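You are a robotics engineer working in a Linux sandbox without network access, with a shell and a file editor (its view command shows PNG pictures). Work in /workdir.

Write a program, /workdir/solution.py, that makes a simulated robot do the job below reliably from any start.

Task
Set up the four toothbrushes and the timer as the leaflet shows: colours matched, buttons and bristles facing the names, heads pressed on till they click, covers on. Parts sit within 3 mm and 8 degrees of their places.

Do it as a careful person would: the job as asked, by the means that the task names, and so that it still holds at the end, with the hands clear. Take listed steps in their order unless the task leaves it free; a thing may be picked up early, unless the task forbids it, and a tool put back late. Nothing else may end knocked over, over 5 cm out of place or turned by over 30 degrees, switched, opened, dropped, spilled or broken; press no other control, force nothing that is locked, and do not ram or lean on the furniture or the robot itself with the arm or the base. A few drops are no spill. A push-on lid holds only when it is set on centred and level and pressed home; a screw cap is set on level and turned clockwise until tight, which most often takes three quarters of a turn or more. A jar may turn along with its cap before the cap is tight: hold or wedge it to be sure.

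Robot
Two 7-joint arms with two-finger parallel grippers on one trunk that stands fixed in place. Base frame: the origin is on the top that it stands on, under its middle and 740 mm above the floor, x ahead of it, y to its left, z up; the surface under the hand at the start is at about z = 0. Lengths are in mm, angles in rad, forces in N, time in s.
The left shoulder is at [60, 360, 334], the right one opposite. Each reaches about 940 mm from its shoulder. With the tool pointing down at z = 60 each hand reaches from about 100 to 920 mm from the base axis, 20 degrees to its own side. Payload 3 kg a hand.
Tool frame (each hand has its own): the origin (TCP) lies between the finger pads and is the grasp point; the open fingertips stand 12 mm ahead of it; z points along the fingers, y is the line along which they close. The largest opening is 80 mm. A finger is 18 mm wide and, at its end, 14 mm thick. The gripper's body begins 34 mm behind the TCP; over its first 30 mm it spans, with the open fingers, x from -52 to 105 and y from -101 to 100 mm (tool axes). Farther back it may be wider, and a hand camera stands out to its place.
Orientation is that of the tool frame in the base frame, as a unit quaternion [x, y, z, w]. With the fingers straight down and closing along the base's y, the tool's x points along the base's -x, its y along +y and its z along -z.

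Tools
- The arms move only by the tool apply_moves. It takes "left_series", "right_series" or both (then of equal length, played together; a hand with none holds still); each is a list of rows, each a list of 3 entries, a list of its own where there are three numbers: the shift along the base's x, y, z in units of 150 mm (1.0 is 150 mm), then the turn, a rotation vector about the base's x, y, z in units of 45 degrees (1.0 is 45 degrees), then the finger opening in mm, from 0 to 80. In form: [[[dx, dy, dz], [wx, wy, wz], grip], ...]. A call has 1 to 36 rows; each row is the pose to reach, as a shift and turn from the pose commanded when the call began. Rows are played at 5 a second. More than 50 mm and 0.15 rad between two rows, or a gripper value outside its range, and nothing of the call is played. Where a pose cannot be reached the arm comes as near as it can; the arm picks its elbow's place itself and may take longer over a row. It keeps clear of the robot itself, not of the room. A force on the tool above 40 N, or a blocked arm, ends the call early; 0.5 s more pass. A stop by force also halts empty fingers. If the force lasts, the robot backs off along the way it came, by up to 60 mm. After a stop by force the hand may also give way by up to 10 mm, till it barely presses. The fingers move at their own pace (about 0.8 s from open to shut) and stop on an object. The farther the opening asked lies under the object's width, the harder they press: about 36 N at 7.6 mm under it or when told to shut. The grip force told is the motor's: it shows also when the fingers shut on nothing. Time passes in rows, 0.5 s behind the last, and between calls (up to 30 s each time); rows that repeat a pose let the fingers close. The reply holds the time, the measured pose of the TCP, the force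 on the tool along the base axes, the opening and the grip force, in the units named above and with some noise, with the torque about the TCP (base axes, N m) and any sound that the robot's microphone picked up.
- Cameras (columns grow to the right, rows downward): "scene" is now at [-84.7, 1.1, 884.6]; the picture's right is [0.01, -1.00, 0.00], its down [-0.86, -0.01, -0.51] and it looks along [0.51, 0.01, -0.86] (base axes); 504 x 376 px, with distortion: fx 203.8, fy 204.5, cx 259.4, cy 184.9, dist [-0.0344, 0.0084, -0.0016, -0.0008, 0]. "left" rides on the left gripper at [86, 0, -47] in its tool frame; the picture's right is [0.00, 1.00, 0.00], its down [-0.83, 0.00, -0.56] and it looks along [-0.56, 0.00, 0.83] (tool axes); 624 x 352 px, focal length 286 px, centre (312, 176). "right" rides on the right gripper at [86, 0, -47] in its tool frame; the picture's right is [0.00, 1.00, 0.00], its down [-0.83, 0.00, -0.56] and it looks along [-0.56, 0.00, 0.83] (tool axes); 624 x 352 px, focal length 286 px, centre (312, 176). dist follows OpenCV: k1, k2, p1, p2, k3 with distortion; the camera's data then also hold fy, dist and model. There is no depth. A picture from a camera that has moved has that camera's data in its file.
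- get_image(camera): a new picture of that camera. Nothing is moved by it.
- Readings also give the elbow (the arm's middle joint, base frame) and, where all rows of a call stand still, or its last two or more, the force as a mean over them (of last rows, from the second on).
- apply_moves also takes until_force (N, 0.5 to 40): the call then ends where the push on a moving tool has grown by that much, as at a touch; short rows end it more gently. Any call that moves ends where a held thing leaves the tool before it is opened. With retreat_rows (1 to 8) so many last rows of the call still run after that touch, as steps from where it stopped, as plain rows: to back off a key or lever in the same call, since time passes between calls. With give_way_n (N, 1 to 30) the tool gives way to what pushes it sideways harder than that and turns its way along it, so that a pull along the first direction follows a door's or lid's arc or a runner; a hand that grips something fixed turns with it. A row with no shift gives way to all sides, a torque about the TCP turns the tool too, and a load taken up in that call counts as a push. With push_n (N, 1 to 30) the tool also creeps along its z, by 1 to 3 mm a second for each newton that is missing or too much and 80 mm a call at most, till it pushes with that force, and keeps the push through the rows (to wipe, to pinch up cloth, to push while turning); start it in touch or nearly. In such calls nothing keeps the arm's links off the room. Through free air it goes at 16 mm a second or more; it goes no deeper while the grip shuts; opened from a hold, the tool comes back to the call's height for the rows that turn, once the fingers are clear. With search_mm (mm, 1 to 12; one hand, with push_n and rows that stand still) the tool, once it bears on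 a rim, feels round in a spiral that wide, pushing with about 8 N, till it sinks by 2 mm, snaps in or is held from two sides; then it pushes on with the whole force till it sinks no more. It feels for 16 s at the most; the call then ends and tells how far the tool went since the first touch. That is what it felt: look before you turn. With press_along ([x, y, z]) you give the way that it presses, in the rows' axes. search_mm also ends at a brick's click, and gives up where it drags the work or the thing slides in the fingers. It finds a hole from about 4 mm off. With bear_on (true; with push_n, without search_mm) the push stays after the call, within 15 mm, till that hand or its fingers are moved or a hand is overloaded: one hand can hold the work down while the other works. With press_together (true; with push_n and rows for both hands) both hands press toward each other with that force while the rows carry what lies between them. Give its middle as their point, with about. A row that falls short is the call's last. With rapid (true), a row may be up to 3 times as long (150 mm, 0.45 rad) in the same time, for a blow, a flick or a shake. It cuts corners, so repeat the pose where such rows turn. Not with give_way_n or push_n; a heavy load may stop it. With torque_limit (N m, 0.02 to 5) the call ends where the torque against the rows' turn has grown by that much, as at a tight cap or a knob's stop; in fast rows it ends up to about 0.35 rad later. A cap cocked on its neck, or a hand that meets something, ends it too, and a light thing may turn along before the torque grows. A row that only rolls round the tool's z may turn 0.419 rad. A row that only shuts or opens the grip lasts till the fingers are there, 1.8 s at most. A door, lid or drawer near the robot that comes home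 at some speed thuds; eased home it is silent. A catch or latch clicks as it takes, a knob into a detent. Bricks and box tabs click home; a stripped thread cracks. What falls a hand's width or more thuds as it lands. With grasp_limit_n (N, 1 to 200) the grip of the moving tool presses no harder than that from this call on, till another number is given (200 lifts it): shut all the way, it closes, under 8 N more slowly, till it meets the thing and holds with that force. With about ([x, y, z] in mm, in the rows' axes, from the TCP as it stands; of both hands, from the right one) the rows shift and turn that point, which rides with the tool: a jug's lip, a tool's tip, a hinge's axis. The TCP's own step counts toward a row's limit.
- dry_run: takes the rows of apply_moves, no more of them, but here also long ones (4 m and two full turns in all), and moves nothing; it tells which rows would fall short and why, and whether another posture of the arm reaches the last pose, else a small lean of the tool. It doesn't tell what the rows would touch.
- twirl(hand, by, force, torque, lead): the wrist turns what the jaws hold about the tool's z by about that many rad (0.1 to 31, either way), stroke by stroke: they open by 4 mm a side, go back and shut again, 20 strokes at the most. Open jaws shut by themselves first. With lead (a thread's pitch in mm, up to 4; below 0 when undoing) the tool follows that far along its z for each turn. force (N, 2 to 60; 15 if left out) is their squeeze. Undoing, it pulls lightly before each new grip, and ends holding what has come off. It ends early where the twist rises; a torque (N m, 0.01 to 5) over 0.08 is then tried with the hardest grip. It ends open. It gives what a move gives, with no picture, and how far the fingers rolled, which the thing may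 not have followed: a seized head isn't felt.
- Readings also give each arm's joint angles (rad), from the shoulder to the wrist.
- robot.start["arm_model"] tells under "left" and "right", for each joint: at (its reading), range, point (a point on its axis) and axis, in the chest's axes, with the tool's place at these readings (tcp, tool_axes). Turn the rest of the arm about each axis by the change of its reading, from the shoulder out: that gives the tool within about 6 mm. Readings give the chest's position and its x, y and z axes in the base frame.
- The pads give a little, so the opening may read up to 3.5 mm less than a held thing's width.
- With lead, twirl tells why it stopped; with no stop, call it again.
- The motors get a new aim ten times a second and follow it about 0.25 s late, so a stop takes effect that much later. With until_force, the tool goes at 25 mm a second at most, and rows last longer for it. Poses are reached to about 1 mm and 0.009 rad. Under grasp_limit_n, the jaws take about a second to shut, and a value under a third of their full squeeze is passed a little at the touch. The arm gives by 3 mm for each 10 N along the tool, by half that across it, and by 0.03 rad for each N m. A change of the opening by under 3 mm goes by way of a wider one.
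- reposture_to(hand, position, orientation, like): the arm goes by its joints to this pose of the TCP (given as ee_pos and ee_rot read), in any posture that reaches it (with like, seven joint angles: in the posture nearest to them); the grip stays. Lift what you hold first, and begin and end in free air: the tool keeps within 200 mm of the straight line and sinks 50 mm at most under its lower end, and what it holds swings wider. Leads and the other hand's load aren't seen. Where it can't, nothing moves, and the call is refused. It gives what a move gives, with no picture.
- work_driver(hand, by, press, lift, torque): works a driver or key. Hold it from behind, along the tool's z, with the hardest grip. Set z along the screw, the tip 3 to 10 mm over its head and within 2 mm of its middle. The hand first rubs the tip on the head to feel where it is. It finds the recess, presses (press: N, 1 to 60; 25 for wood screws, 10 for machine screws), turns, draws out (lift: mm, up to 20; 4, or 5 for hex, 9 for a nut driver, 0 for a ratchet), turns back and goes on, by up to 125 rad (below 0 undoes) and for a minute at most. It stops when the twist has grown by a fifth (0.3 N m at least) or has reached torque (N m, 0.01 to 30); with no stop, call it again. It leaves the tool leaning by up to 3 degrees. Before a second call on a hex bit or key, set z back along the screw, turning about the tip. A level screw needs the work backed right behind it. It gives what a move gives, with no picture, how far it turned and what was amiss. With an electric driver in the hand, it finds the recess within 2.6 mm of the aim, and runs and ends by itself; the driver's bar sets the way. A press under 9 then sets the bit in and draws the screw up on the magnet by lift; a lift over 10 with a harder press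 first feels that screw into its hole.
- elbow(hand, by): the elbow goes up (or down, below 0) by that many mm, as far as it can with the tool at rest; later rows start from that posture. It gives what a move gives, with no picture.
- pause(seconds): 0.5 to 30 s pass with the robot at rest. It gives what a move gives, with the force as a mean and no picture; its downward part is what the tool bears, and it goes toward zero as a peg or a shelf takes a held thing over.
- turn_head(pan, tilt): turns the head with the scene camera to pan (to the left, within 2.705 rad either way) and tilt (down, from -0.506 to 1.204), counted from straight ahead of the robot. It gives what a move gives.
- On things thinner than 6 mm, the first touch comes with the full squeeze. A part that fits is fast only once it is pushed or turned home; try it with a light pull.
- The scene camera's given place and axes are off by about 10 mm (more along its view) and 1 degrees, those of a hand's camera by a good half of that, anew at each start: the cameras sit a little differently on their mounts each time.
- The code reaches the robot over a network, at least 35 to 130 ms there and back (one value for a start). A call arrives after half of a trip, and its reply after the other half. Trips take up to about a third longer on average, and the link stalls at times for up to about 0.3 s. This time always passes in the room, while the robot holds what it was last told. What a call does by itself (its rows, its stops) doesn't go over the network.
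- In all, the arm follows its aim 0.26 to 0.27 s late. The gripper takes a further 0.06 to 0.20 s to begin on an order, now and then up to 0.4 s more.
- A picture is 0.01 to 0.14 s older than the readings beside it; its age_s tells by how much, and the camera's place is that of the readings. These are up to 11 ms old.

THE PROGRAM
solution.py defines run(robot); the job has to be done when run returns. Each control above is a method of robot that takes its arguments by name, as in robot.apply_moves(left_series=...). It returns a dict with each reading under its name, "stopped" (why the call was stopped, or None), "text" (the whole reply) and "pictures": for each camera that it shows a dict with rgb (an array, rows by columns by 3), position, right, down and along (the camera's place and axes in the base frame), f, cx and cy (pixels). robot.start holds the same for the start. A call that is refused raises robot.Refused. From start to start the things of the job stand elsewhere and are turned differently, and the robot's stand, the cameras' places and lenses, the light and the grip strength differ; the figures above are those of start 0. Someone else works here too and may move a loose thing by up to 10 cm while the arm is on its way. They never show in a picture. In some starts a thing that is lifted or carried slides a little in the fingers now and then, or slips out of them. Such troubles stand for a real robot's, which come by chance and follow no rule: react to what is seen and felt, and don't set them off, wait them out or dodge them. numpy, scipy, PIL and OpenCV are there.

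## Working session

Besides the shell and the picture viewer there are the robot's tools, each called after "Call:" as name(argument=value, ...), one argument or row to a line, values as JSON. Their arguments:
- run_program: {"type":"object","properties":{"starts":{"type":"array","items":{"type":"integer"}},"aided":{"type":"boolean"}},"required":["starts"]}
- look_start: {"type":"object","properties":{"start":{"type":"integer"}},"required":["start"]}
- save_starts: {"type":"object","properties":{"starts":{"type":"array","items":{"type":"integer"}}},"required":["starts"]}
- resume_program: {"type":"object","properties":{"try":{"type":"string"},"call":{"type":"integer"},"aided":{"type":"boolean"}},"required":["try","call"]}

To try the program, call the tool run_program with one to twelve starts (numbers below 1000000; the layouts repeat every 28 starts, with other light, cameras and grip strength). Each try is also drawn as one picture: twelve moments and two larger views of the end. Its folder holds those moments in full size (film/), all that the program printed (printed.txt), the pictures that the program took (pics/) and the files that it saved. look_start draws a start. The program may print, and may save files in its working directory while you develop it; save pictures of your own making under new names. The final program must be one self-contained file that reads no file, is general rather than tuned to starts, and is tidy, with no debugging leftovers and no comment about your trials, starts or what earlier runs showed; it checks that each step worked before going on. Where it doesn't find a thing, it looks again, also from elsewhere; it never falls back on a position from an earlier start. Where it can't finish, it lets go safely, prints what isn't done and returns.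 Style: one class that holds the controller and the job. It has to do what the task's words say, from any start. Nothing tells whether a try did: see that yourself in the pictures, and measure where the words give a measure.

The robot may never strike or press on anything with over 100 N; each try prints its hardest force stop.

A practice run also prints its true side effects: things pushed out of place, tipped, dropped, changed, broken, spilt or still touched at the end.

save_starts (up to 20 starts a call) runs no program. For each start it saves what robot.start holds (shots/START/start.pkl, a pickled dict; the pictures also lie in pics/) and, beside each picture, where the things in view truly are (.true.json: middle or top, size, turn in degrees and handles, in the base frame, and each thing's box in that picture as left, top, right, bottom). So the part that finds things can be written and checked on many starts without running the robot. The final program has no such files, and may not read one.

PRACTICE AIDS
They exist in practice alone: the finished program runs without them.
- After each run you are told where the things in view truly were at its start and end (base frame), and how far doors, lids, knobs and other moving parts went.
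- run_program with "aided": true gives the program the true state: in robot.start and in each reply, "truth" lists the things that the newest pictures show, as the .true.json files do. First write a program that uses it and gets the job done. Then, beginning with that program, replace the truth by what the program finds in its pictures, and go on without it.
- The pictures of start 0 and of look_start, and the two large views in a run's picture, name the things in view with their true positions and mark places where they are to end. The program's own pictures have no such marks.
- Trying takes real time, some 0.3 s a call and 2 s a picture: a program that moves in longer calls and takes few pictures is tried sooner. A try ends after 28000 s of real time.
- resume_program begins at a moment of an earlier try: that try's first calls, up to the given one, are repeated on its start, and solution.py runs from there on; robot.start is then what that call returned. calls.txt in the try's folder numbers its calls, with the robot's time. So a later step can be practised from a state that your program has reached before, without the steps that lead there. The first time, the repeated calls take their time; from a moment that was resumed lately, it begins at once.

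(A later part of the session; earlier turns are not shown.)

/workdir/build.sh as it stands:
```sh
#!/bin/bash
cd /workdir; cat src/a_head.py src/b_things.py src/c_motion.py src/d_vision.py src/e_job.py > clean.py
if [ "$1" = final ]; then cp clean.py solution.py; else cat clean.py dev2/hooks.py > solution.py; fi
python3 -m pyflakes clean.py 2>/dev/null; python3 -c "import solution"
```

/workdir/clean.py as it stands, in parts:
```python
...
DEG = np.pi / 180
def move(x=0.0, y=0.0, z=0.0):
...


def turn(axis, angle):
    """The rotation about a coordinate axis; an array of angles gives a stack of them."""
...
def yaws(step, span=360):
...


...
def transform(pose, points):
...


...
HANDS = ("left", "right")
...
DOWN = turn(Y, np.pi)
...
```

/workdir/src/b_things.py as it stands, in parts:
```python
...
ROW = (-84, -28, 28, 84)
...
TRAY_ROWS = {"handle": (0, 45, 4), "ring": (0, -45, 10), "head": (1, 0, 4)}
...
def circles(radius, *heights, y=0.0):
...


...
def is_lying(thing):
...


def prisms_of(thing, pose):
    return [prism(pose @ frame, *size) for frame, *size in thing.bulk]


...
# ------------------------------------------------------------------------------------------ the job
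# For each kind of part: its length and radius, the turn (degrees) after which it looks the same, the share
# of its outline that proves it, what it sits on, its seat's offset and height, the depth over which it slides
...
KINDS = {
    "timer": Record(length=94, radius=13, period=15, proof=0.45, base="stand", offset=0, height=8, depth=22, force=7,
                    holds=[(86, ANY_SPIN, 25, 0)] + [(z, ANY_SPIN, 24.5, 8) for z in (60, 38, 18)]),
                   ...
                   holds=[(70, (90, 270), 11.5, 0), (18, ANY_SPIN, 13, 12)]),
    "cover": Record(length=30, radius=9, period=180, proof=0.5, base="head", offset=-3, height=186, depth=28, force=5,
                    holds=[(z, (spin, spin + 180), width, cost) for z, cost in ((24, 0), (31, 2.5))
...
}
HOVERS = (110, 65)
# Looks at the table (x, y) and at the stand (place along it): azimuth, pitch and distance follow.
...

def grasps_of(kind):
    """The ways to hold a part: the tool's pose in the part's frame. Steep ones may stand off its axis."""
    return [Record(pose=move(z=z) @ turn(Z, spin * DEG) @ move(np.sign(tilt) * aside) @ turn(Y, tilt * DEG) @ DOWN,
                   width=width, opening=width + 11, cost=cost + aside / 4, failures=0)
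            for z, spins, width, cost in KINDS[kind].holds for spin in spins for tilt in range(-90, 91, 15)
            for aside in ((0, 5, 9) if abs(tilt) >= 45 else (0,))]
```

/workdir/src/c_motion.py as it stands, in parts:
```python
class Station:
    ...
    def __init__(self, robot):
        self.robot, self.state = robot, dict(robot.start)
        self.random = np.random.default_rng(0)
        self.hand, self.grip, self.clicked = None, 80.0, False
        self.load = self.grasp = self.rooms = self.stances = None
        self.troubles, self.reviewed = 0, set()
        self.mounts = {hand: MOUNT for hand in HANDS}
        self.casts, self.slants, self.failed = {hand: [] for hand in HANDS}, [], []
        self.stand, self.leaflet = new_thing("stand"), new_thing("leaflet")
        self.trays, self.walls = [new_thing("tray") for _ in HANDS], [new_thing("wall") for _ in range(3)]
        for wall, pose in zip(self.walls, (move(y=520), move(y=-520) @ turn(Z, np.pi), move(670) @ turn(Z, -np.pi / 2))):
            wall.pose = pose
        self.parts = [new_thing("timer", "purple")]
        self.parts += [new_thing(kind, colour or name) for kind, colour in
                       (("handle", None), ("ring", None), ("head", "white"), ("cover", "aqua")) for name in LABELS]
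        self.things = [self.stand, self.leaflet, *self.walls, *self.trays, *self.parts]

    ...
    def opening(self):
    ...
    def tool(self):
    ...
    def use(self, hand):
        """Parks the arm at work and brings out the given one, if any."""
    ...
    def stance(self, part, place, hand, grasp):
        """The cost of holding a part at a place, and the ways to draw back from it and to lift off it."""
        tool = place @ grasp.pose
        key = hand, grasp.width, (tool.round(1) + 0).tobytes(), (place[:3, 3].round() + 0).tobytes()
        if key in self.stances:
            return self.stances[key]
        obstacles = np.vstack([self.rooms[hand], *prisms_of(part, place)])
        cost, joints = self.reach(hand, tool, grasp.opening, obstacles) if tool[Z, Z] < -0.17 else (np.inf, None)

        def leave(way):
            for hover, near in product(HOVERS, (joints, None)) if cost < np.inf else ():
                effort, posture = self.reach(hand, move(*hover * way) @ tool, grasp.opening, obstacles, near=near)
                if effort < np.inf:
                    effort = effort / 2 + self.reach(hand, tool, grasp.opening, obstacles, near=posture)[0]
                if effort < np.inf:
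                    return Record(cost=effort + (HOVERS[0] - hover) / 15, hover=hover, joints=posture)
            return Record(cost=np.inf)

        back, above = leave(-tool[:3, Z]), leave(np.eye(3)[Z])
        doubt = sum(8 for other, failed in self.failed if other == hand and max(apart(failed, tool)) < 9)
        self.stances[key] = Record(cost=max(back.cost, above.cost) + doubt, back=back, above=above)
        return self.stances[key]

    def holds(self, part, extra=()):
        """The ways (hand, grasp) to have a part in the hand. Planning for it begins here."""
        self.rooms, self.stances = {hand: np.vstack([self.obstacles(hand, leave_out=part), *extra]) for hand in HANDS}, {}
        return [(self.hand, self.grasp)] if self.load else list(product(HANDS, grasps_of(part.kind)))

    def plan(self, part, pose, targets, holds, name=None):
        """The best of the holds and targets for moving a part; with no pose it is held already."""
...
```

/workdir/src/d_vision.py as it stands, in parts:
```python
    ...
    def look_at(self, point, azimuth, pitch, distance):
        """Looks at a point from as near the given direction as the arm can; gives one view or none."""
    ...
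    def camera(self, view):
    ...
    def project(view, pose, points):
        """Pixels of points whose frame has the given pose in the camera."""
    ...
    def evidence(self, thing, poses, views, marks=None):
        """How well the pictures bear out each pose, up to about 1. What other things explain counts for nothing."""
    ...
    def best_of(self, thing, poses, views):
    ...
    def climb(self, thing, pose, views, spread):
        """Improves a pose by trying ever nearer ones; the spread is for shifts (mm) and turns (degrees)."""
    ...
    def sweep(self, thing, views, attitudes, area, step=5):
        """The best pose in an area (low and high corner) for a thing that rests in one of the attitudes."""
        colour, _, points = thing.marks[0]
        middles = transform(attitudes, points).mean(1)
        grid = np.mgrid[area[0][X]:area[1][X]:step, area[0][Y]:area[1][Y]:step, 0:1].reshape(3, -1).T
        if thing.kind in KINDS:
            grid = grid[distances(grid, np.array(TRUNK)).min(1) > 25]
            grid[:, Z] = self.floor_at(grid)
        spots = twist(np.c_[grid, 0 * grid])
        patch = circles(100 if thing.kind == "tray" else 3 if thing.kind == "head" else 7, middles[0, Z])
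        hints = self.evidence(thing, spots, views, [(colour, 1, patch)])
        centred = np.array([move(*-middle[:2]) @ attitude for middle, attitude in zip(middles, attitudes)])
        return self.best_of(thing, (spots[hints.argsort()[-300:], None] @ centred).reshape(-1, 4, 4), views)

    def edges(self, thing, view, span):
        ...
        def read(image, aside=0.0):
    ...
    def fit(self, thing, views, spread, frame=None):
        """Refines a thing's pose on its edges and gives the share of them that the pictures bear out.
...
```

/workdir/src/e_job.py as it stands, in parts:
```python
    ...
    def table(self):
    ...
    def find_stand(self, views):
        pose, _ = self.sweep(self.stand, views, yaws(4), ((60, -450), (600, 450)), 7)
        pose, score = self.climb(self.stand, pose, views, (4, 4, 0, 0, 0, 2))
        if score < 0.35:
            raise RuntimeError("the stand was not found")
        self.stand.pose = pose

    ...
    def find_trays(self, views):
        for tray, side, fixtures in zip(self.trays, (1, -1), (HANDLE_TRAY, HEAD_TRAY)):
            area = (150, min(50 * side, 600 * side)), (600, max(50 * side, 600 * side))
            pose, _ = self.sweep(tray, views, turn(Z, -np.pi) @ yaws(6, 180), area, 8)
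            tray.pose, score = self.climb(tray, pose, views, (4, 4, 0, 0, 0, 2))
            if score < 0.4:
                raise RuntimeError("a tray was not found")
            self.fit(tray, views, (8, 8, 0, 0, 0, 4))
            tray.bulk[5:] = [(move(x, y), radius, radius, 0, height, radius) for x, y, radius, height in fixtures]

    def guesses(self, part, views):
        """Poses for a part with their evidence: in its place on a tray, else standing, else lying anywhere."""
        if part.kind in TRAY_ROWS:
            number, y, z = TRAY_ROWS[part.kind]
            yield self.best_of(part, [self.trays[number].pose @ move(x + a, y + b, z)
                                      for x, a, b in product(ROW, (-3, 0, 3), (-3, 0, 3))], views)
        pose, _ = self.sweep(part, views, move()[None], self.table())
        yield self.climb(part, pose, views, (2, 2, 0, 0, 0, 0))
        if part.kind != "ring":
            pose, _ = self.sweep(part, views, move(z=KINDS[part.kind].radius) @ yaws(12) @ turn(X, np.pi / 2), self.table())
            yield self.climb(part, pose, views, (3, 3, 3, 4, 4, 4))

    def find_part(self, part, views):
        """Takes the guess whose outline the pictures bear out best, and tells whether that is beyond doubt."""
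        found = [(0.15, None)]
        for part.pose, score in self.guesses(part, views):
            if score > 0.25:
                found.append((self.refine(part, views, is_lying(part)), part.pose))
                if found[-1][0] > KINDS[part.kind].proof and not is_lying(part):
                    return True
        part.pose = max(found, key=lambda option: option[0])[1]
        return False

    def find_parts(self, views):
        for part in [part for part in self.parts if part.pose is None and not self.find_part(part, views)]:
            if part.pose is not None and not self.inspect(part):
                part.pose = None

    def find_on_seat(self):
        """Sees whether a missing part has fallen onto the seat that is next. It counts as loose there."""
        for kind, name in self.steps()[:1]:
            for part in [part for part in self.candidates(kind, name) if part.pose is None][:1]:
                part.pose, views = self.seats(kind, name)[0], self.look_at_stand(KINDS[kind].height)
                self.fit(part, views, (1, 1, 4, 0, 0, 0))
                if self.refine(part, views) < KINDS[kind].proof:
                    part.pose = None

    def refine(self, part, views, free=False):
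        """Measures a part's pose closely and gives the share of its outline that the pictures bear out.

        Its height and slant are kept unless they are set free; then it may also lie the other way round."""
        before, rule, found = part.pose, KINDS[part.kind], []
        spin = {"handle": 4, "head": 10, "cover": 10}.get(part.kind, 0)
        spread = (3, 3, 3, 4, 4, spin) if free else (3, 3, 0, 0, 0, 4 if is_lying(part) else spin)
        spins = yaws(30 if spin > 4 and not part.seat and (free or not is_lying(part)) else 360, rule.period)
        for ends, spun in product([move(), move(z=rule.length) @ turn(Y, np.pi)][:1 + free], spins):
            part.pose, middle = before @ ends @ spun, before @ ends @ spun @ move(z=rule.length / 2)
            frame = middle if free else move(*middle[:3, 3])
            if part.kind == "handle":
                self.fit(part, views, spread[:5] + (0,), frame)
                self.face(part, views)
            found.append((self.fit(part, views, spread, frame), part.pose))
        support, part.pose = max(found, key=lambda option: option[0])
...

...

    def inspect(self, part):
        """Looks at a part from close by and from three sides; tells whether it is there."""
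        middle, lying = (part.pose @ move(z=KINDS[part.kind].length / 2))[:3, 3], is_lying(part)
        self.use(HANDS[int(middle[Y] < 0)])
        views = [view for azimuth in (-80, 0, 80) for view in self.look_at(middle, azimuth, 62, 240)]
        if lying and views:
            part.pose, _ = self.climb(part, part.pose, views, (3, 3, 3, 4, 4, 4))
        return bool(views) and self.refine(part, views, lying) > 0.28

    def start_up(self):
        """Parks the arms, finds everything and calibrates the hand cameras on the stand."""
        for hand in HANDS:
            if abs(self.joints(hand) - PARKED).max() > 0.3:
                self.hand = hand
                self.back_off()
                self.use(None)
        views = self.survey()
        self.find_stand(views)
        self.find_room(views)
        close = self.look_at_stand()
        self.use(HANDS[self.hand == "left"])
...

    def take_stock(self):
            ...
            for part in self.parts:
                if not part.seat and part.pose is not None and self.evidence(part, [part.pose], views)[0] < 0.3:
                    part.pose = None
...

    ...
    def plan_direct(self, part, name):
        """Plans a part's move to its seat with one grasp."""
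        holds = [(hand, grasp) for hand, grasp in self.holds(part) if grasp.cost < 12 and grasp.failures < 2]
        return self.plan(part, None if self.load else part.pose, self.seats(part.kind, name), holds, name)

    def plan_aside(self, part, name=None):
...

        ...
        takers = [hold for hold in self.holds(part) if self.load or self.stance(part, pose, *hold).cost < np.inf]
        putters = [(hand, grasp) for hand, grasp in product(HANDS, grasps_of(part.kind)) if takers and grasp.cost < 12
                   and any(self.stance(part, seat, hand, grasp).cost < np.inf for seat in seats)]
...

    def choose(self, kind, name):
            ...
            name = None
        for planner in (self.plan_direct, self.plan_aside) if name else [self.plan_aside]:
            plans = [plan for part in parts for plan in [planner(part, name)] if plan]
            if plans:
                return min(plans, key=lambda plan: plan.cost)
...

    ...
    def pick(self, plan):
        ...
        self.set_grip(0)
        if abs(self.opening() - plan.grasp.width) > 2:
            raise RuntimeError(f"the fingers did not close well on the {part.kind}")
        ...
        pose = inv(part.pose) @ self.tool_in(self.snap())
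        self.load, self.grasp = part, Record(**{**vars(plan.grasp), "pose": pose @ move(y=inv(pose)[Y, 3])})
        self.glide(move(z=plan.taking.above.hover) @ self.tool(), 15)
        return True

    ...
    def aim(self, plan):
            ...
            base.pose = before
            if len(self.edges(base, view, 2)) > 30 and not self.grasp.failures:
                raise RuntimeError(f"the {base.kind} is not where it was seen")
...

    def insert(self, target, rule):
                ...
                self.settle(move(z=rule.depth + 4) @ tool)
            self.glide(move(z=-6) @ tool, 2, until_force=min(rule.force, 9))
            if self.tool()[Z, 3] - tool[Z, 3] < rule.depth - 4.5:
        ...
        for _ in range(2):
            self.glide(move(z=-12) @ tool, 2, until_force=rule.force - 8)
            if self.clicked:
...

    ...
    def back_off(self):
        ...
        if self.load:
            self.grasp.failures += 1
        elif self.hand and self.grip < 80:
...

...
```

```bash
cd /workdir; sed -n 154,158p src/b_things.py; python3 - <<'E'
p='src/b_things.py'; s=open(p).read()
a=s.index("# For each kind of part: its length"); b=s.index("HOVERS = ")
s=s[:a]+'''def hold(height, spins, width, cost=0.0, play=2, swivels=(0,)):
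    """Ways to grip a part at one height, as poses of the tool in its frame. Steep ones may stand off its axis.

    The play is how much the width may differ there. A grasp that costs ROUGH or more only serves to move a part aside."""
    return [Record(pose=move(z=height) @ turn(Z, spin * DEG) @ move(np.sign(tilt) * aside) @ turn(X, swivel * DEG)
                   @ turn(Y, tilt * DEG) @ DOWN, width=width, play=play, opening=width + play + 9, cost=cost + aside / 4)
            for spin, swivel, tilt in product(spins, swivels, range(-90, 91, 15))
            for aside in ((0, 5, 9) if abs(tilt) >= 45 else (0,))]


ANY_SPIN, ROUGH = range(0, 360, 15), 12
# For each kind of part: its length and radius, the turn (degrees) after which it looks the same, what it sits
# on, its seat's offset and height, and the depth over which it slides home.
KINDS = {
    "timer": Record(length=94, radius=13, period=15, base="stand", offset=0, height=8, depth=22, force=7,
                    grasps=hold(86, ANY_SPIN, 25) + sum((hold(z, ANY_SPIN, 24.5, 8) for z in (60, 38, 18)), [])),
    "handle": Record(length=148, radius=13, period=360, base="stand", offset=0, height=8, depth=22, force=7,
                     grasps=hold(119, range(45, 136, 15), 23.5) + hold(119, range(150, 391, 15), 23.5, 3)
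                     + hold(100, ANY_SPIN, 25, 5) + hold(65, ANY_SPIN, 25, 9)),
    "ring": Record(length=8, radius=10, period=15, base="handle", offset=0, height=126, depth=8, force=5,
                   grasps=hold(14, ANY_SPIN, 20)),
    "head": Record(length=80, radius=7, period=360, base="handle", offset=0, height=134, depth=22, force=9,
                   grasps=hold(70, (90, 270), 11.5) + hold(70, ANY_SPIN, 13.5, ROUGH, 5)),
    "cover": COVERLINE
                    grasps=hold(24, (90, 270), 16.2) + hold(24, (0, 180), 19.2) + hold(31, (90, 270), 16.2, 2.5)
                    + hold(31, (0, 180), 19.2, 2.5) + hold(15, range(0, 360, 90), 26, ROUGH, 11, (-135, -90, -45, 45, 90, 135))),
}
'''+s[b:]
old=open(p).read(); line=[l for l in old.splitlines() if l.startswith('    "cover": Record')][0]
s=s.replace('    "cover": COVERLINE',line.replace(" proof=0.45,",""))
s=s.replace("its seat's offset and height, and the depth over which it slides home.","its seat's offset and height, the depth over which it slides home and the force at which it is there.")
a=s.index("def grasps_of(kind):"); s=s[:a].rstrip('\n')+'\n'
open(p,'w').write(s)

p='src/c_motion.py'; s=open(p).read()
s=s.replace("list(product(HANDS, grasps_of(part.kind)))","list(product(HANDS, KINDS[part.kind].grasps))")
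s=s.replace('''        tool = place @ grasp.pose
        key =''','''        tool = place @ grasp.pose
        if tool[Z, Z] > -0.17 or abs(tool[Z, Y]) > 0.35:
            return Record(cost=np.inf)
        key =''')
s=s.replace(''' if tool[Z, Z] < -0.17 else (np.inf, None)''','')
s=s.replace('''self.load = self.grasp = self.rooms = self.stances = None
        self.troubles, self.reviewed = 0, set()''','''self.load = self.grasp = self.rooms = self.stances = None
        self.troubles, self.attempts, self.reviewed = 0, 0, set()''')
open(p,'w').write(s)

p='src/d_vision.py'; s=open(p).read()
s=s.replace('''"""The best pose in an area (low and high corner) for a thing that rests in one of the attitudes."""''','''"""Yields the best places in an area (low and high corner) for a thing that rests in one of the attitudes."""''')
s=s.replace('''        return self.best_of(thing, (spots[hints.argsort()[-300:], None] @ centred).reshape(-1, 4, 4), views)
''','''        poses = (spots[hints.argsort()[-max(300, 9000 // len(attitudes)):], None] @ centred).reshape(-1, 4, 4)
        scores, places = self.evidence(thing, poses, views), transform(poses, points).mean(1)
        while True:
            yield poses[scores.argmax()]
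            scores[norm(places - places[scores.argmax()], axis=1) < 50] = -1
''')
s+='''
    def is_reversed(self, cover, views):
        """Tells a lying cover's ends apart: the open one lets more of the table's colour through."""
        warmth = []
        for height, way in ((0, -1), (KINDS["cover"].length, 1)):
            view = max(views, key=lambda view: way * (inv(cover.pose) @ self.camera(view))[Z, 3])
            pixels = self.project(view, inv(self.camera(view)) @ cover.pose, circles(3, height)).astype("f4")
            warmth.append(cv2.remap(view.tone, pixels[None], None, cv2.INTER_LINEAR)[..., :2].mean())
        return warmth[0] < warmth[1]
'''
open(p,'w').write(s)

p='src/e_job.py'; s=open(p).read()
s=s.replace("pose, _ = self.sweep(self.stand, views, yaws(4), ((60, -450), (600, 450)), 7)","pose = next(self.sweep(self.stand, views, yaws(4), ((60, -450), (600, 450)), 7))")
s=s.replace("pose, _ = self.sweep(tray, views, turn(Z, -np.pi) @ yaws(6, 180), area, 8)","pose = next(self.sweep(tray, views, turn(Z, -np.pi) @ yaws(6, 180), area, 8))")
a=s.index("    def guesses(self"); b=s.index("    def find_parts(")
s=s[:a]+'''    def guesses(self, part, views):
        """Rounds of poses for a part: first its places on a tray, then standing or lying anywhere.

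        Each round comes with the share of the part's outline that would prove a pose."""
        if part.kind in TRAY_ROWS:
            number, y, z = TRAY_ROWS[part.kind]
            yield 0.28, [self.best_of(part, [self.trays[number].pose @ move(x + a, y + b, z)
                                             for x, a, b in product(ROW, (-3, 0, 3), (-3, 0, 3))], views)]
        lying = move(z=KINDS[part.kind].radius) @ yaws(12) @ turn(X, np.pi / 2)
        searches = [(self.sweep(part, views, move()[None], self.table()), (2, 2, 0, 0, 0, 0)),
                    (self.sweep(part, views, lying, self.table()), (3, 3, 3, 4, 4, 4))]
        for _ in range(8):
            yield 0.45, [self.climb(part, next(places), views, spread) for places, spread in searches[:2 - (part.kind == "ring")]]

    def find_part(self, part, views):
        """Takes the guess whose outline the pictures bear out best, and tells whether that is beyond doubt."""
        found = [(0.15, None)]
        for proof, guesses in self.guesses(part, views):
            for part.pose, score in guesses:
                if score > 0.22:
                    found.append((self.refine(part, views, is_lying(part)), part.pose))
            support, part.pose = max(found, key=lambda option: option[0])
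            if support > proof:
                return not is_lying(part)
        return False

'''+s[b:]
s=s.replace("if self.refine(part, views) < KINDS[kind].proof:","if self.refine(part, views) < 0.4:")
s=s.replace("for ends, spun in product([move(), move(z=rule.length) @ turn(Y, np.pi)][:1 + free], spins):","for ends, spun in product(ends_of(part)[:1 + free], spins):")
a=s.index("    def inspect(self"); b=s.index("    def start_up(")
s=s[:a]+'''    def inspect(self, part):
        """Looks at a part from close by and from three sides; tells whether it is there."""
        middle, lying = middle_of(part)[:3, 3], is_lying(part)
        self.use(HANDS[int(middle[Y] < 0)])
        across = np.arctan2(*part.pose[:2, Z] * (-1, 1)) / DEG % 180 if lying else 180
        views = [view for azimuth in (-85, 0, 85) for view in
                 self.look_at(middle, azimuth + across - 180 * (across > 90), 62, 240)]
        if not (lying and views):
            return bool(views) and self.refine(part, views) > 0.35
        pose, found = self.climb(part, part.pose, views, (3, 3, 3, 4, 4, 4))[0], []
        for shift, ends in product(np.linspace(-0.6, 0.6, 13) * KINDS[part.kind].length, ends_of(part)):
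            part.pose = pose @ move(z=shift) @ ends
            found.append((self.fit(part, views, (3, 3, 4, 4, 4, 0), middle_of(part)), part.pose))
        part.pose = max(found, key=lambda option: option[0])[1]
        support = self.refine(part, views, True)
        if part.kind == "cover" and self.is_reversed(part, views):
            part.pose = part.pose @ ends_of(part)[1]
        return support > 0.45

'''+s[b:]
s=s.replace('''            part.pose, middle = before @ ends @ spun, before @ ends @ spun @ move(z=rule.length / 2)
            frame = middle if free else move(*middle[:3, 3])
''','''            part.pose = before @ ends @ spun
            frame = middle_of(part) if free else move(*middle_of(part)[:3, 3])
''')
s=s.replace("self.evidence(part, [part.pose], views)[0] < 0.3:","self.evidence(part, [part.pose], views)[0] < 0.22:")
s=s.replace("if grasp.cost < 12 and grasp.failures < 2]","if grasp.cost < ROUGH and self.attempts < 2]")
s=s.replace("product(HANDS, grasps_of(part.kind)) if takers and grasp.cost < 12","product(HANDS, KINDS[part.kind].grasps) if takers and grasp.cost < ROUGH")
s=s.replace('''        for planner in (self.plan_direct, self.plan_aside) if name else [self.plan_aside]:
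            plans = [plan for part in parts for plan in [planner(part, name)] if plan]
''','''        ways = [(self.plan_direct, name), (self.plan_aside, name)] if name else []
        for planner, name in ways + [(self.plan_aside, None)]:
            plans = [plan for part in parts if name or self.load or is_lying(part) for plan in [planner(part, name)] if plan]
''')
s=s.replace("if abs(self.opening() - plan.grasp.width) > 2:","if abs(self.opening() - plan.grasp.width) > plan.grasp.play:")
s=s.replace('''        self.load, self.grasp = part, Record(**{**vars(plan.grasp), "pose": pose @ move(y=inv(pose)[Y, 3])})
''','''        centred = pose @ move(y=(inv(pose) @ move(z=pose[Z, 3]))[Y, 3])
        self.load, self.grasp, self.attempts = part, Record(**{**vars(plan.grasp), "pose": centred}), 0
''')
s=s.replace("not self.grasp.failures","not self.attempts").replace("self.grasp.failures += 1","self.attempts += 1")
s=s.replace("self.attempts < 2]","not (self.load and self.attempts > 1)]")
s=s.replace("until_force=min(rule.force, 9))","until_force=rule.force)").replace("until_force=rule.force - 8)","until_force=14)")
open(p,'w').write(s)

p='src/b_things.py'; s=open(p).read()
s=s.replace('''def prisms_of(thing, pose):''','''def middle_of(part):
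    return part.pose @ move(z=KINDS[part.kind].length / 2)


def ends_of(part):
    """The changes that leave a part as it is and that turn it end for end."""
    return move(), move(z=KINDS[part.kind].length) @ turn(Y, np.pi)


def prisms_of(thing, pose):''')
open(p,'w').write(s)
E
sed -i 's/grasps_of(kind)/KINDS[kind].grasps/g' dev2/*.py; ./build.sh; grep -n '"cover": Record' src/b_things.py; tail -5 src/b_things.py; head -3 src/c_motion.py
```

```text
                            (100, ANY_SPIN, 25, 5), (65, ANY_SPIN, 25, 9)]),
    "ring": Record(length=8, radius=10, period=15, proof=0.45, base="handle", offset=0, height=126, depth=8, force=5,
                   holds=[(14, ANY_SPIN, 20, 0)]),
    "head": Record(length=80, radius=7, period=360, proof=0.28, base="handle", offset=0, height=134, depth=22, force=22,
                   holds=[(70, (90, 270), 11.5, 0), (18, ANY_SPIN, 13, 12)]),
177:    "cover": Record(length=30, radius=9, period=180, proof=0.5, base="head", offset=-3, height=186, depth=28, force=5,
HOVERS = (110, 65)
# Looks at the table (x, y) and at the stand (place along it): azimuth, pitch and distance follow.
SURVEY = [(400, 380, 0, 75, 420), (330, 480, 90, 62, 400), (220, 330, 180, 62, 400), (330, 150, -90, 62, 400),
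          (400, 120, 0, 62, 420)]
STAND_LOOKS = [(-50, 70, 72, 260), (0, 0, 45, 270), (60, -90, 62, 250), (0, -170, 56, 270)]


class Station:
```

```bash
cd /workdir; ls; wc -l src/*; cat build.sh; cat src/a_head.py
```

```text
build.sh
clean.py
dev
dev2
dr
lg
lt
pics
pl
runs
shots
sm
solution.py
src
start0
  149 src/a_head.py
  185 src/b_things.py
  255 src/c_motion.py
  290 src/d_vision.py
  441 src/e_job.py
 1320 total
#!/bin/bash
cd /workdir; cat src/a_head.py src/b_things.py src/c_motion.py src/d_vision.py src/e_job.py > clean.py
if [ "$1" = final ]; then cp clean.py solution.py; else cat clean.py dev2/hooks.py > solution.py; fi
python3 -m pyflakes clean.py 2>/dev/null; python3 -c "import solution"
"""Sets up four toothbrushes and a sand timer in their stand, as the leaflet shows.

Lengths are in mm, forces in N, and poses are 4 x 4 matrices in the base frame. A part's frame has
its origin in the middle of its foot and z along its axis; button, bristles and names face its -y.
"""
from itertools import product
from types import SimpleNamespace as Record

import cv2
import numpy as np
from numpy.linalg import inv, norm
from scipy.optimize import least_squares
from scipy.spatial.transform import Rotation

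X, Y, Z = range(3)
DEG = np.pi / 180


def move(x=0.0, y=0.0, z=0.0):
    pose = np.eye(4)
    pose[:3, 3] = x, y, z
    return pose


def turn(axis, angle):
    """The rotation about a coordinate axis; an array of angles gives a stack of them."""
    pose = np.tile(np.eye(4), np.shape(angle) + (1, 1))
    i, j = (axis + 1) % 3, (axis + 2) % 3
    pose[..., i, i] = pose[..., j, j] = np.cos(angle)
    pose[..., j, i] = np.sin(angle)
    pose[..., i, j] = -np.sin(angle)
    return pose


def twist(six):
    """The pose for a shift and a rotation vector; rows of them give a stack."""
    six = np.array(six, float)
    pose = np.tile(np.eye(4), six.shape[:-1] + (1, 1))
    pose[..., :3, 3], pose[..., :3, :3] = six[..., :3], Rotation.from_rotvec(six[..., 3:]).as_matrix()
    return pose


def per_radian(spread):
    """Three shifts and three turns, with the turns changed from degrees to radians."""
    return np.array(spread) * (1, 1, 1, DEG, DEG, DEG)


def rotation_vector(pose):
    return Rotation.from_matrix(pose[..., :3, :3]).as_rotvec()


def yaws(step, span=360):
    return turn(Z, np.arange(0, span, step) * DEG)


def heading(pose):
    return np.arctan2(pose[1, 0], pose[0, 0])


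def apart(pose, other):
    """How far two poses are from each other, in mm and in degrees."""
    return norm((pose - other)[:3, 3]), norm(rotation_vector(pose @ inv(other))) / DEG


def transform(pose, points):
    return points @ np.swapaxes(pose[..., :3, :3], -1, -2) + pose[..., None, :3, 3]


def prism(pose, half_x, half_y, bottom, top, corner=0.0):
    """An obstacle: a rectangle with rounded corners, drawn out along the pose's z."""
    return np.r_[inv(pose @ move(z=(bottom + top) / 2))[:3].ravel(),
                 half_x - corner, half_y - corner, (top - bottom) / 2, corner]


def distances(points, prisms):
    """Signed distances from points (..., 3) to m prisms, as (..., m)."""
    prisms, points = prisms.astype("f4"), points.astype("f4")
    x, y, z = (np.abs(points @ prisms[:, 4 * k:4 * k + 3].T + prisms[:, 4 * k + 3]) - prisms[:, 12 + k]
               for k in range(3))

    def join(a, b):
        return np.sqrt(np.maximum(a, 0) ** 2 + np.maximum(b, 0) ** 2) + np.minimum(np.maximum(a, b), 0)

    return join(join(x, y) - prisms[:, 15], z)


# ---------------------------------------------------------------------------------------- the robot
HANDS = ("left", "right")
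SIDE = {"left": 1, "right": -1}
SHOULDER = {hand: np.array([60.0, 360.0 * SIDE[hand], 334.0]) for hand in HANDS}
JOINT_SIGNS = {"left": np.array([-1, 1, -1, 1, -1, 1, -1]), "right": np.ones(7)}
UPPER_ARM, FOREARM, WRIST = np.array([[82.5, 0, 316], [-82.5, 0, 384], [-88, 0, 207]])
JOINT_LOW = np.array([-2.7, -1.6, -2.7, 0.45, -2.2, -0.3, -3.5])
JOINT_HIGH = np.array([2.7, 1.6, 2.7, 2.99, 2.2, 2.4, 1.93])
READY = np.array([0, -0.85, 0, 2.8, 0, 1.19, 0])
PARKED = np.array([0, -1.25, 0, 2.45, 0, 1.94, 0])
DOWN = turn(Y, np.pi)
MOUNT = move(86, 0, -47) @ turn(Y, -34.17 * DEG) @ turn(Z, 90 * DEG)
# Spheres (x, y, z, radius) that wrap the third to the sixth link, the hand and a finger.
ARM_SPHERES = [[(30, 0, 250, 75), (82, -40, 316, 68), (82, 40, 316, 68)],
               [(-50, 0, 60, 72), (-82, 0, 125, 70), (-82, 0, 195, 72)],
               [(0, side * y, z, 65) for side in (-1, 1) for y, z in ((50, -120), (60, -55), (70, 0))],
               [(-30, 0, 0, 65), (-88, 0, -15, 60), (-88, 0, 40, 56)]]
HAND_SPHERES = ([(0, y, -55, 23) for y in np.linspace(-82, 82, 11)]
                + [(0, y, -88, 33) for y in np.linspace(-72, 72, 7)]
                + [(0, -52, -125, 36), (0, 0, -128, 50), (0, 52, -125, 36), (-38, 0, -55, 20), (-38, 0, -72, 20),
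                   (50, 0, -78, 25), (92, -12, -64, 28), (92, 12, -64, 28)])
# For a finger, y counts outward from the face of its pad.
FINGER_SPHERES = [(x, 7, z, 6) for x in (-4, 4) for z in (6, -3)] + [(0, 13, -14, 11), (0, 16, -26, 12)]
TRUNK = [prism(move(), 55, 55, 0, 100, 55), prism(turn(Y, -6 * DEG), 35, 35, 0, 950, 20), prism(move(-85), 70, 90, 820, 980)]
TRUNK += [prism(move(x, y), radius, radius, 0, top, radius) for radius, top in ((100, 125), (70, 400))
          for x, y, _ in SHOULDER.values()]


def link_poses(hand, joints):
    """The poses of an arm's seven links, of which the last is the tool."""
    joints = np.asarray(joints) * JOINT_SIGNS[hand]
    offsets = {3: UPPER_ARM, 4: FOREARM, 6: WRIST}
    pose, poses = move(*SHOULDER[hand]), []
    for k in range(7):
        pose = pose @ move(*offsets.get(k, ())) @ turn(Y if k % 2 else Z, joints[..., k])
        poses.append(pose)
    return poses


def postures(hand, tool):
    """The joint angles that reach a tool pose, up to two sets for each sampled angle of the last joint."""
    def about(axis, angle):
        return turn(axis, angle)[:, :3, :3]

    sign = JOINT_SIGNS[hand]
    q7 = np.repeat(np.linspace(JOINT_LOW[6], JOINT_HIGH[6], 140) * sign[6], 2)
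    wrist = tool[:3, :3] @ about(Z, -q7)
    span = tool[:3, 3] - wrist @ WRIST - SHOULDER[hand]
    bend = ((span ** 2).sum(1) - UPPER_ARM @ UPPER_ARM - FOREARM @ FOREARM) / (2 * norm(UPPER_ARM) * norm(FOREARM))
    q4 = np.arccos(bend.clip(-1, 1)) + np.arctan2(*UPPER_ARM[::2]) - np.arctan2(*FOREARM[::2])
    inner, outer = about(Y, -q4) @ UPPER_ARM + FOREARM, np.einsum("nji,nj->ni", wrist, span)
    roll = -outer[:, Y] / inner[:, X]
    q5 = np.arcsin(roll.clip(-1, 1))
    q5[1::2] = np.copysign(np.pi, q5[1::2]) - q5[1::2]
    q6 = np.arctan2(np.cos(q5) * inner[:, X], inner[:, Z]) - np.arctan2(outer[:, X], outer[:, Z])
    q6 = (q6 + 2) % (2 * np.pi) - 2
    upper = wrist @ about(Y, -q6) @ about(Z, -q5) @ about(Y, -q4)
    flip = np.where(upper[:, 2, 0] > 0, -1, 1)
    q1 = np.arctan2(flip * upper[:, 1, 2], flip * upper[:, 0, 2])
    q2 = flip * np.arccos(upper[:, 2, 2].clip(-1, 1))
    q3 = np.arctan2(flip * upper[:, 2, 1], -flip * upper[:, 2, 0])
    joints = np.stack([q1, q2, q3, q4, q5, q6, q7], 1) * sign
    return joints[(abs(bend) < 1) & (abs(roll) < 1) & ((joints > JOINT_LOW) & (joints < JOINT_HIGH)).all(1)]
```

```bash
cd /workdir; cat src/b_things.py
```

```text
# --------------------------------------------------------------------------------------- the things
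# A colour is a stretch in the plane of log(red / green) and log(green / blue), and a tolerance.
COLOURS = {
    "blue": ((-0.06, -0.13), (-0.27, -0.33), 0.06),
    "pink": ((0.32, -0.02), (0.52, 0.0), 0.08),
    "green": ((-0.12, 0.27), (-0.30, 0.52), 0.10),
    "orange": ((0.34, 0.24), (0.56, 0.75), 0.06),
    "purple": ((0.24, -0.12), (0.22, -0.34), 0.075),
    "aqua": ((-0.04, 0.07), (-0.12, -0.04), 0.035),
    "grey": ((0.0, -0.02), (0.08, 0.09), 0.04),
    "white": ((-0.03, -0.02), (0.12, 0.15), 0.04),
}
WOOD = np.array([0.19, 0.27])
HOLES = {"blue": -112, "pink": -56, "purple": 0, "green": 56, "orange": 112}
PANEL_RADIUS, PANEL_ANGLE = 12.9, 32.3
ROW = (-84, -28, 28, 84)
# What stands on the trays: x, y, radius and height of cups, pegs and pins.
HANDLE_TRAY = [(x, 45, 17, 22) for x in ROW] + [(x, -45, 6, 18) for x in ROW]
HEAD_TRAY = [(x, 0, 3, 16) for x in ROW] + [(x, -60, 5, 12) for x in ROW] + [(0, 60, 17, 22)]
TRAY_ROWS = {"handle": (0, 45, 4), "ring": (0, -45, 10), "head": (1, 0, 4)}
LABELS = {"blue": (-111.94, 18.8), "pink": (-56.08, 19.68), "green": (56.25, 19.06), "orange": (111.78, 18.9)}


def loft(colour, *levels, x=0.0, y=0.0, lines=()):
    """A convex piece through circles (z, radius) or rounded rectangles (z, half x, half y, corner).

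    Its lines are closed curves that show on its faces, as rows of a point and the face's normal."""
    levels = np.array([level if len(level) == 4 else level + level[1:] * 2 for level in levels], float)
    angle = (np.arange(32) + 0.5) * np.pi / 16
    way = np.c_[np.cos(angle), np.sin(angle)]
    points = [np.c_[np.sign(way) * (level[1:3] - level[3]) + way * level[3] + (x, y), np.full(32, level[0])]
              for level in levels]
    return Record(colour=colour, points=np.vstack(points), centre=np.array([x, y, levels[:, 0].mean()]), lines=lines,
                  size=(*levels[:, 1:3].max(0), levels[0, 0], levels[-1, 0], levels[:, 3].max()))


def rim(radius, z):
    return np.array([(radius * np.cos(a), radius * np.sin(a), z, 0, 0, 1) for a in np.arange(32) * np.pi / 16])


def panel():
    arc = np.linspace(-PANEL_ANGLE, PANEL_ANGLE, 7) * DEG
    return np.array([(PANEL_RADIUS * np.sin(a), -PANEL_RADIUS * np.cos(a), z, np.sin(a), -np.cos(a), 0)
                     for z, angles in ((40, arc), (100, arc[::-1])) for a in angles])


def circles(radius, *heights, y=0.0):
    return np.array([(radius * np.cos(a), y + radius * np.sin(a), z)
                     for z in heights for a in np.arange(0.5, 6) * np.pi / 3])


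def frame_of_marks(half_x, half_y, z):
    steps = np.linspace(-0.8, 0.8, 6)
    return np.array([(half_x * a, half_y * b, z) for s in (-1, 1) for t in steps for a, b in ((s, t), (t, s))])


def new_thing(kind, colour=None):
    """A thing's model. Pieces give its outline and bulk the room that it takes; marks (colour, weight,
    points) tell where its colours show and, with a weight below zero, where they must not."""
    bulk = None
    if kind == "timer":
        pieces = [loft(colour, (0, 12), (1, 12.8), (26.5, 12.8)), loft(None, (26.5, 12), (82, 12)),
                  loft(colour, (82.3, 12.8), (92.5, 12.8), (94, 11.5))]
        marks = [(colour, 0.7, circles(8, 89)), (colour, 0.5, circles(8, 5, 16)),
                 (colour, -0.7, circles(20, 11, 50, 88)), (colour, -0.1, circles(4, 73))]
    elif kind == "handle":
        pieces = [loft(colour, (0, 13), (45, 13), (100, 12.7), (117.6, 10.6), lines=[rim(10.6, 117.6), panel()]),
                  loft("white", (118, 6.15), (125.5, 6.15), lines=[rim(6.15, 125.5)]), loft(None, (126, 2.1), (148, 2.1))]
        marks = [(colour, 1.3, circles(9, 28, 35, 70, 104, 111)), (colour, -1.5, circles(21, 35, 75, 110, 135))]
    elif kind == "ring":
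        pieces = [loft(colour, (0, 10.25), (8, 10.25), lines=[rim(10.25, 8), rim(6.7, 8)])]
        marks = [(colour, 1, circles(8.6, 5, 8)), (colour, -1, circles(17, 4))]
    elif kind == "head":
        pieces = [loft(colour, (0, 6.8), (21, 6.75), (34, 4.8), (46, 3.3)), loft(colour, (46, 3.3), (58, 3.3)),
                  loft(colour, (55.5, 4.2, 2.1, 1), (57.5, 5.7, 2.1, 1), (77.7, 5.7, 2.1, 1), (79.7, 4.2, 2.1, 1), y=1.2),
                  loft(colour, (57.5, 4.85, 5, 1), (77.6, 4.85, 5, 1), y=-6)]
        marks = [("thin", 1, np.r_[circles(3, 10, 25), circles(1, 45), circles(2, 64, 74)]),
                 ("thin", -0.7, circles(14, 15, 45, 70))]
    elif kind == "cover":
        pieces = [loft(colour, *[(z, 8.4 - inset, 9.6 - inset, 1.4 - inset) for z, inset in
                                 ((0, 1.3), (0.4, 0.4), (1.4, 0), (28.6, 0), (29.6, 0.4), (30, 1.3))])]
        marks = [(colour, 1, circles(6, 10, 20, 28)), (colour, -0.7, circles(18, 4, 26))]
    elif kind == "stand":
        pieces = [loft(name, (30, half, 9.6, 0), x=x, y=-29) for name, (x, half) in LABELS.items()]
        pieces += [loft(None, (0, 148, 53, 18), (30, 148, 53, 18))]
        marks = [(name, 0.35, np.array([(x + a, -29 + b, 30) for a in (-15, 0, 15) for b in (-6, 6)]))
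                 for name, (x, _) in sorted(LABELS.items(), key=lambda label: label[0] != "green")]
        marks += [("white", 0.25, frame_of_marks(140, 44, 30))]
        bulk = [(move(), 145, 50, 0, 30, 18)]
    elif kind == "tray":
        pieces = [loft("grey", (0, 120, 100, 10), (11, 120, 100, 10))]
        marks = [("grey", 1, frame_of_marks(110, 90, 8)), ("grey", -1, frame_of_marks(130, 110, 6))]
        bulk = [(move(), 120, 100, 0, 4)] + [edge for side in (-1, 1) for edge in
                                             ((move(117 * side), 4, 100, 0, 14), (move(y=97 * side), 120, 4, 0, 14))]
    elif kind == "leaflet":
        pieces = [loft(None, (0, 210, 0.5, 0), (265, 210, 0.5, 0))]
        pieces[0].points[32:, Y] += 145
        across = np.linspace(-200, 200, 21)
        sides = np.array([(side, 0.55 * z, z) for side in (-1, 1) for z in range(10, 100, 10)])
        marks = [("grey", 0.5, np.array([(x, 4, 7) for x in across])), ("grey", 0.5, sides * (203, 1, 1)),
                 ("grey", -0.5, np.array([(x, -7, 0) for x in across])), ("grey", -0.5, sides * (217, 1, 1))]
        bulk = [(move(y=20) @ turn(X, -np.arctan2(145, 265)), 220, 25, 0, 315), (move(y=165), 220, 40, 0, 270)]
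    else:
        pieces = []
        marks = [("warm", side, np.array([(x, -side * y, 0) for x in range(-160, 161, 16) for y in (4, 10, 18)]))
                 for side in (1, -1)]
        bulk = [(move(y=490), 2000, 500, 0, 2000)]
    bulk = bulk or [(move(*piece.centre[:2]), *piece.size) for piece in pieces]
    return Record(kind=kind, colour=colour, pieces=pieces, marks=marks, bulk=bulk, pose=None, seat=None)


def is_lying(thing):
    return bool(thing.pose[Z, Z] < 0.98)


def middle_of(part):
    return part.pose @ move(z=KINDS[part.kind].length / 2)


def ends_of(part):
    """The changes that leave a part as it is and that turn it end for end."""
    return move(), move(z=KINDS[part.kind].length) @ turn(Y, np.pi)


def prisms_of(thing, pose):
    return [prism(pose @ frame, *size) for frame, *size in thing.bulk]


def finger_pieces(opening):
    return [loft(None, (bottom, half_x, half_y, 1), (top, half_x, half_y, 1), y=side * (opening / 2 + y))
            for side in (-1, 1) for bottom, top, half_x, half_y, y in ((-8, 12, 9.5, 7.5, 7), (-34, -6, 12, 13, 15))]


def unlikeness(colour, tone):
    """How far pixels are from a colour, in units of its tolerance."""
    start, end, tolerance = COLOURS[colour]
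    way, offset = np.subtract(end, start, dtype="f4"), tone[..., :2] - np.array(start, "f4")
    offset -= (offset @ way / (way @ way)).clip(0, 1)[..., None] * way
    return np.sqrt(offset[..., 0] ** 2 + offset[..., 1] ** 2) / tolerance


def likeness(colour, tone):
    """How well pixels match a colour; "thin" is white that stands out, "warm" tells wood from wall."""
    if colour == "warm":
        return (tone[..., 1].clip(0.12, 0.42) - 0.23) * 8
    if colour == "thin":
        return likeness("white", tone) * (tone[..., 2] / 0.15 - 0.4).clip(0, 1)
    return np.exp(-0.5 * unlikeness(colour, tone) ** 2)


# ------------------------------------------------------------------------------------------ the job
def hold(height, spins, width, cost=0.0, play=2, swivels=(0,)):
    """Ways to grip a part at one height, as poses of the tool in its frame. Steep ones may stand off its axis.

    The play is how much the width may differ there. A grasp that costs ROUGH or more only serves to move a part aside."""
    return [Record(pose=move(z=height) @ turn(Z, spin * DEG) @ move(np.sign(tilt) * aside) @ turn(X, swivel * DEG)
                   @ turn(Y, tilt * DEG) @ DOWN, width=width, play=play, opening=width + play + 9, cost=cost + aside / 4)
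            for spin, swivel, tilt in product(spins, swivels, range(-90, 91, 15))
            for aside in ((0, 5, 9) if abs(tilt) >= 45 else (0,))]


ANY_SPIN, ROUGH = range(0, 360, 15), 12
# For each kind of part: its length and radius, the turn (degrees) after which it looks the same, what it sits
# on, its seat's offset and height, the depth over which it slides home and the force at which it is there.
KINDS = {
    "timer": Record(length=94, radius=13, period=15, base="stand", offset=0, height=8, depth=22, force=7,
                    grasps=hold(86, ANY_SPIN, 25) + sum((hold(z, ANY_SPIN, 24.5, 8) for z in (60, 38, 18)), [])),
    "handle": Record(length=148, radius=13, period=360, base="stand", offset=0, height=8, depth=22, force=7,
                     grasps=hold(119, range(45, 136, 15), 23.5) + hold(119, range(150, 391, 15), 23.5, 3)
                     + hold(100, ANY_SPIN, 25, 5) + hold(65, ANY_SPIN, 25, 9)),
    "ring": Record(length=8, radius=10, period=15, base="handle", offset=0, height=126, depth=8, force=5,
                   grasps=hold(14, ANY_SPIN, 20)),
    "head": Record(length=80, radius=7, period=360, base="handle", offset=0, height=134, depth=22, force=9,
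                   grasps=hold(70, (90, 270), 11.5) + hold(70, ANY_SPIN, 13.5, ROUGH, 5)),
    "cover": Record(length=30, radius=9, period=180, proof=0.5, base="head", offset=-3, height=186, depth=28, force=5,
                    grasps=hold(24, (90, 270), 16.2) + hold(24, (0, 180), 19.2) + hold(31, (90, 270), 16.2, 2.5)
                    + hold(31, (0, 180), 19.2, 2.5) + hold(15, range(0, 360, 90), 26, ROUGH, 11, (-135, -90, -45, 45, 90, 135))),
}
HOVERS = (110, 65)
# Looks at the table (x, y) and at the stand (place along it): azimuth, pitch and distance follow.
SURVEY = [(400, 380, 0, 75, 420), (330, 480, 90, 62, 400), (220, 330, 180, 62, 400), (330, 150, -90, 62, 400),
          (400, 120, 0, 62, 420)]
STAND_LOOKS = [(-50, 70, 72, 260), (0, 0, 45, 270), (60, -90, 62, 250), (0, -170, 56, 270)]
```

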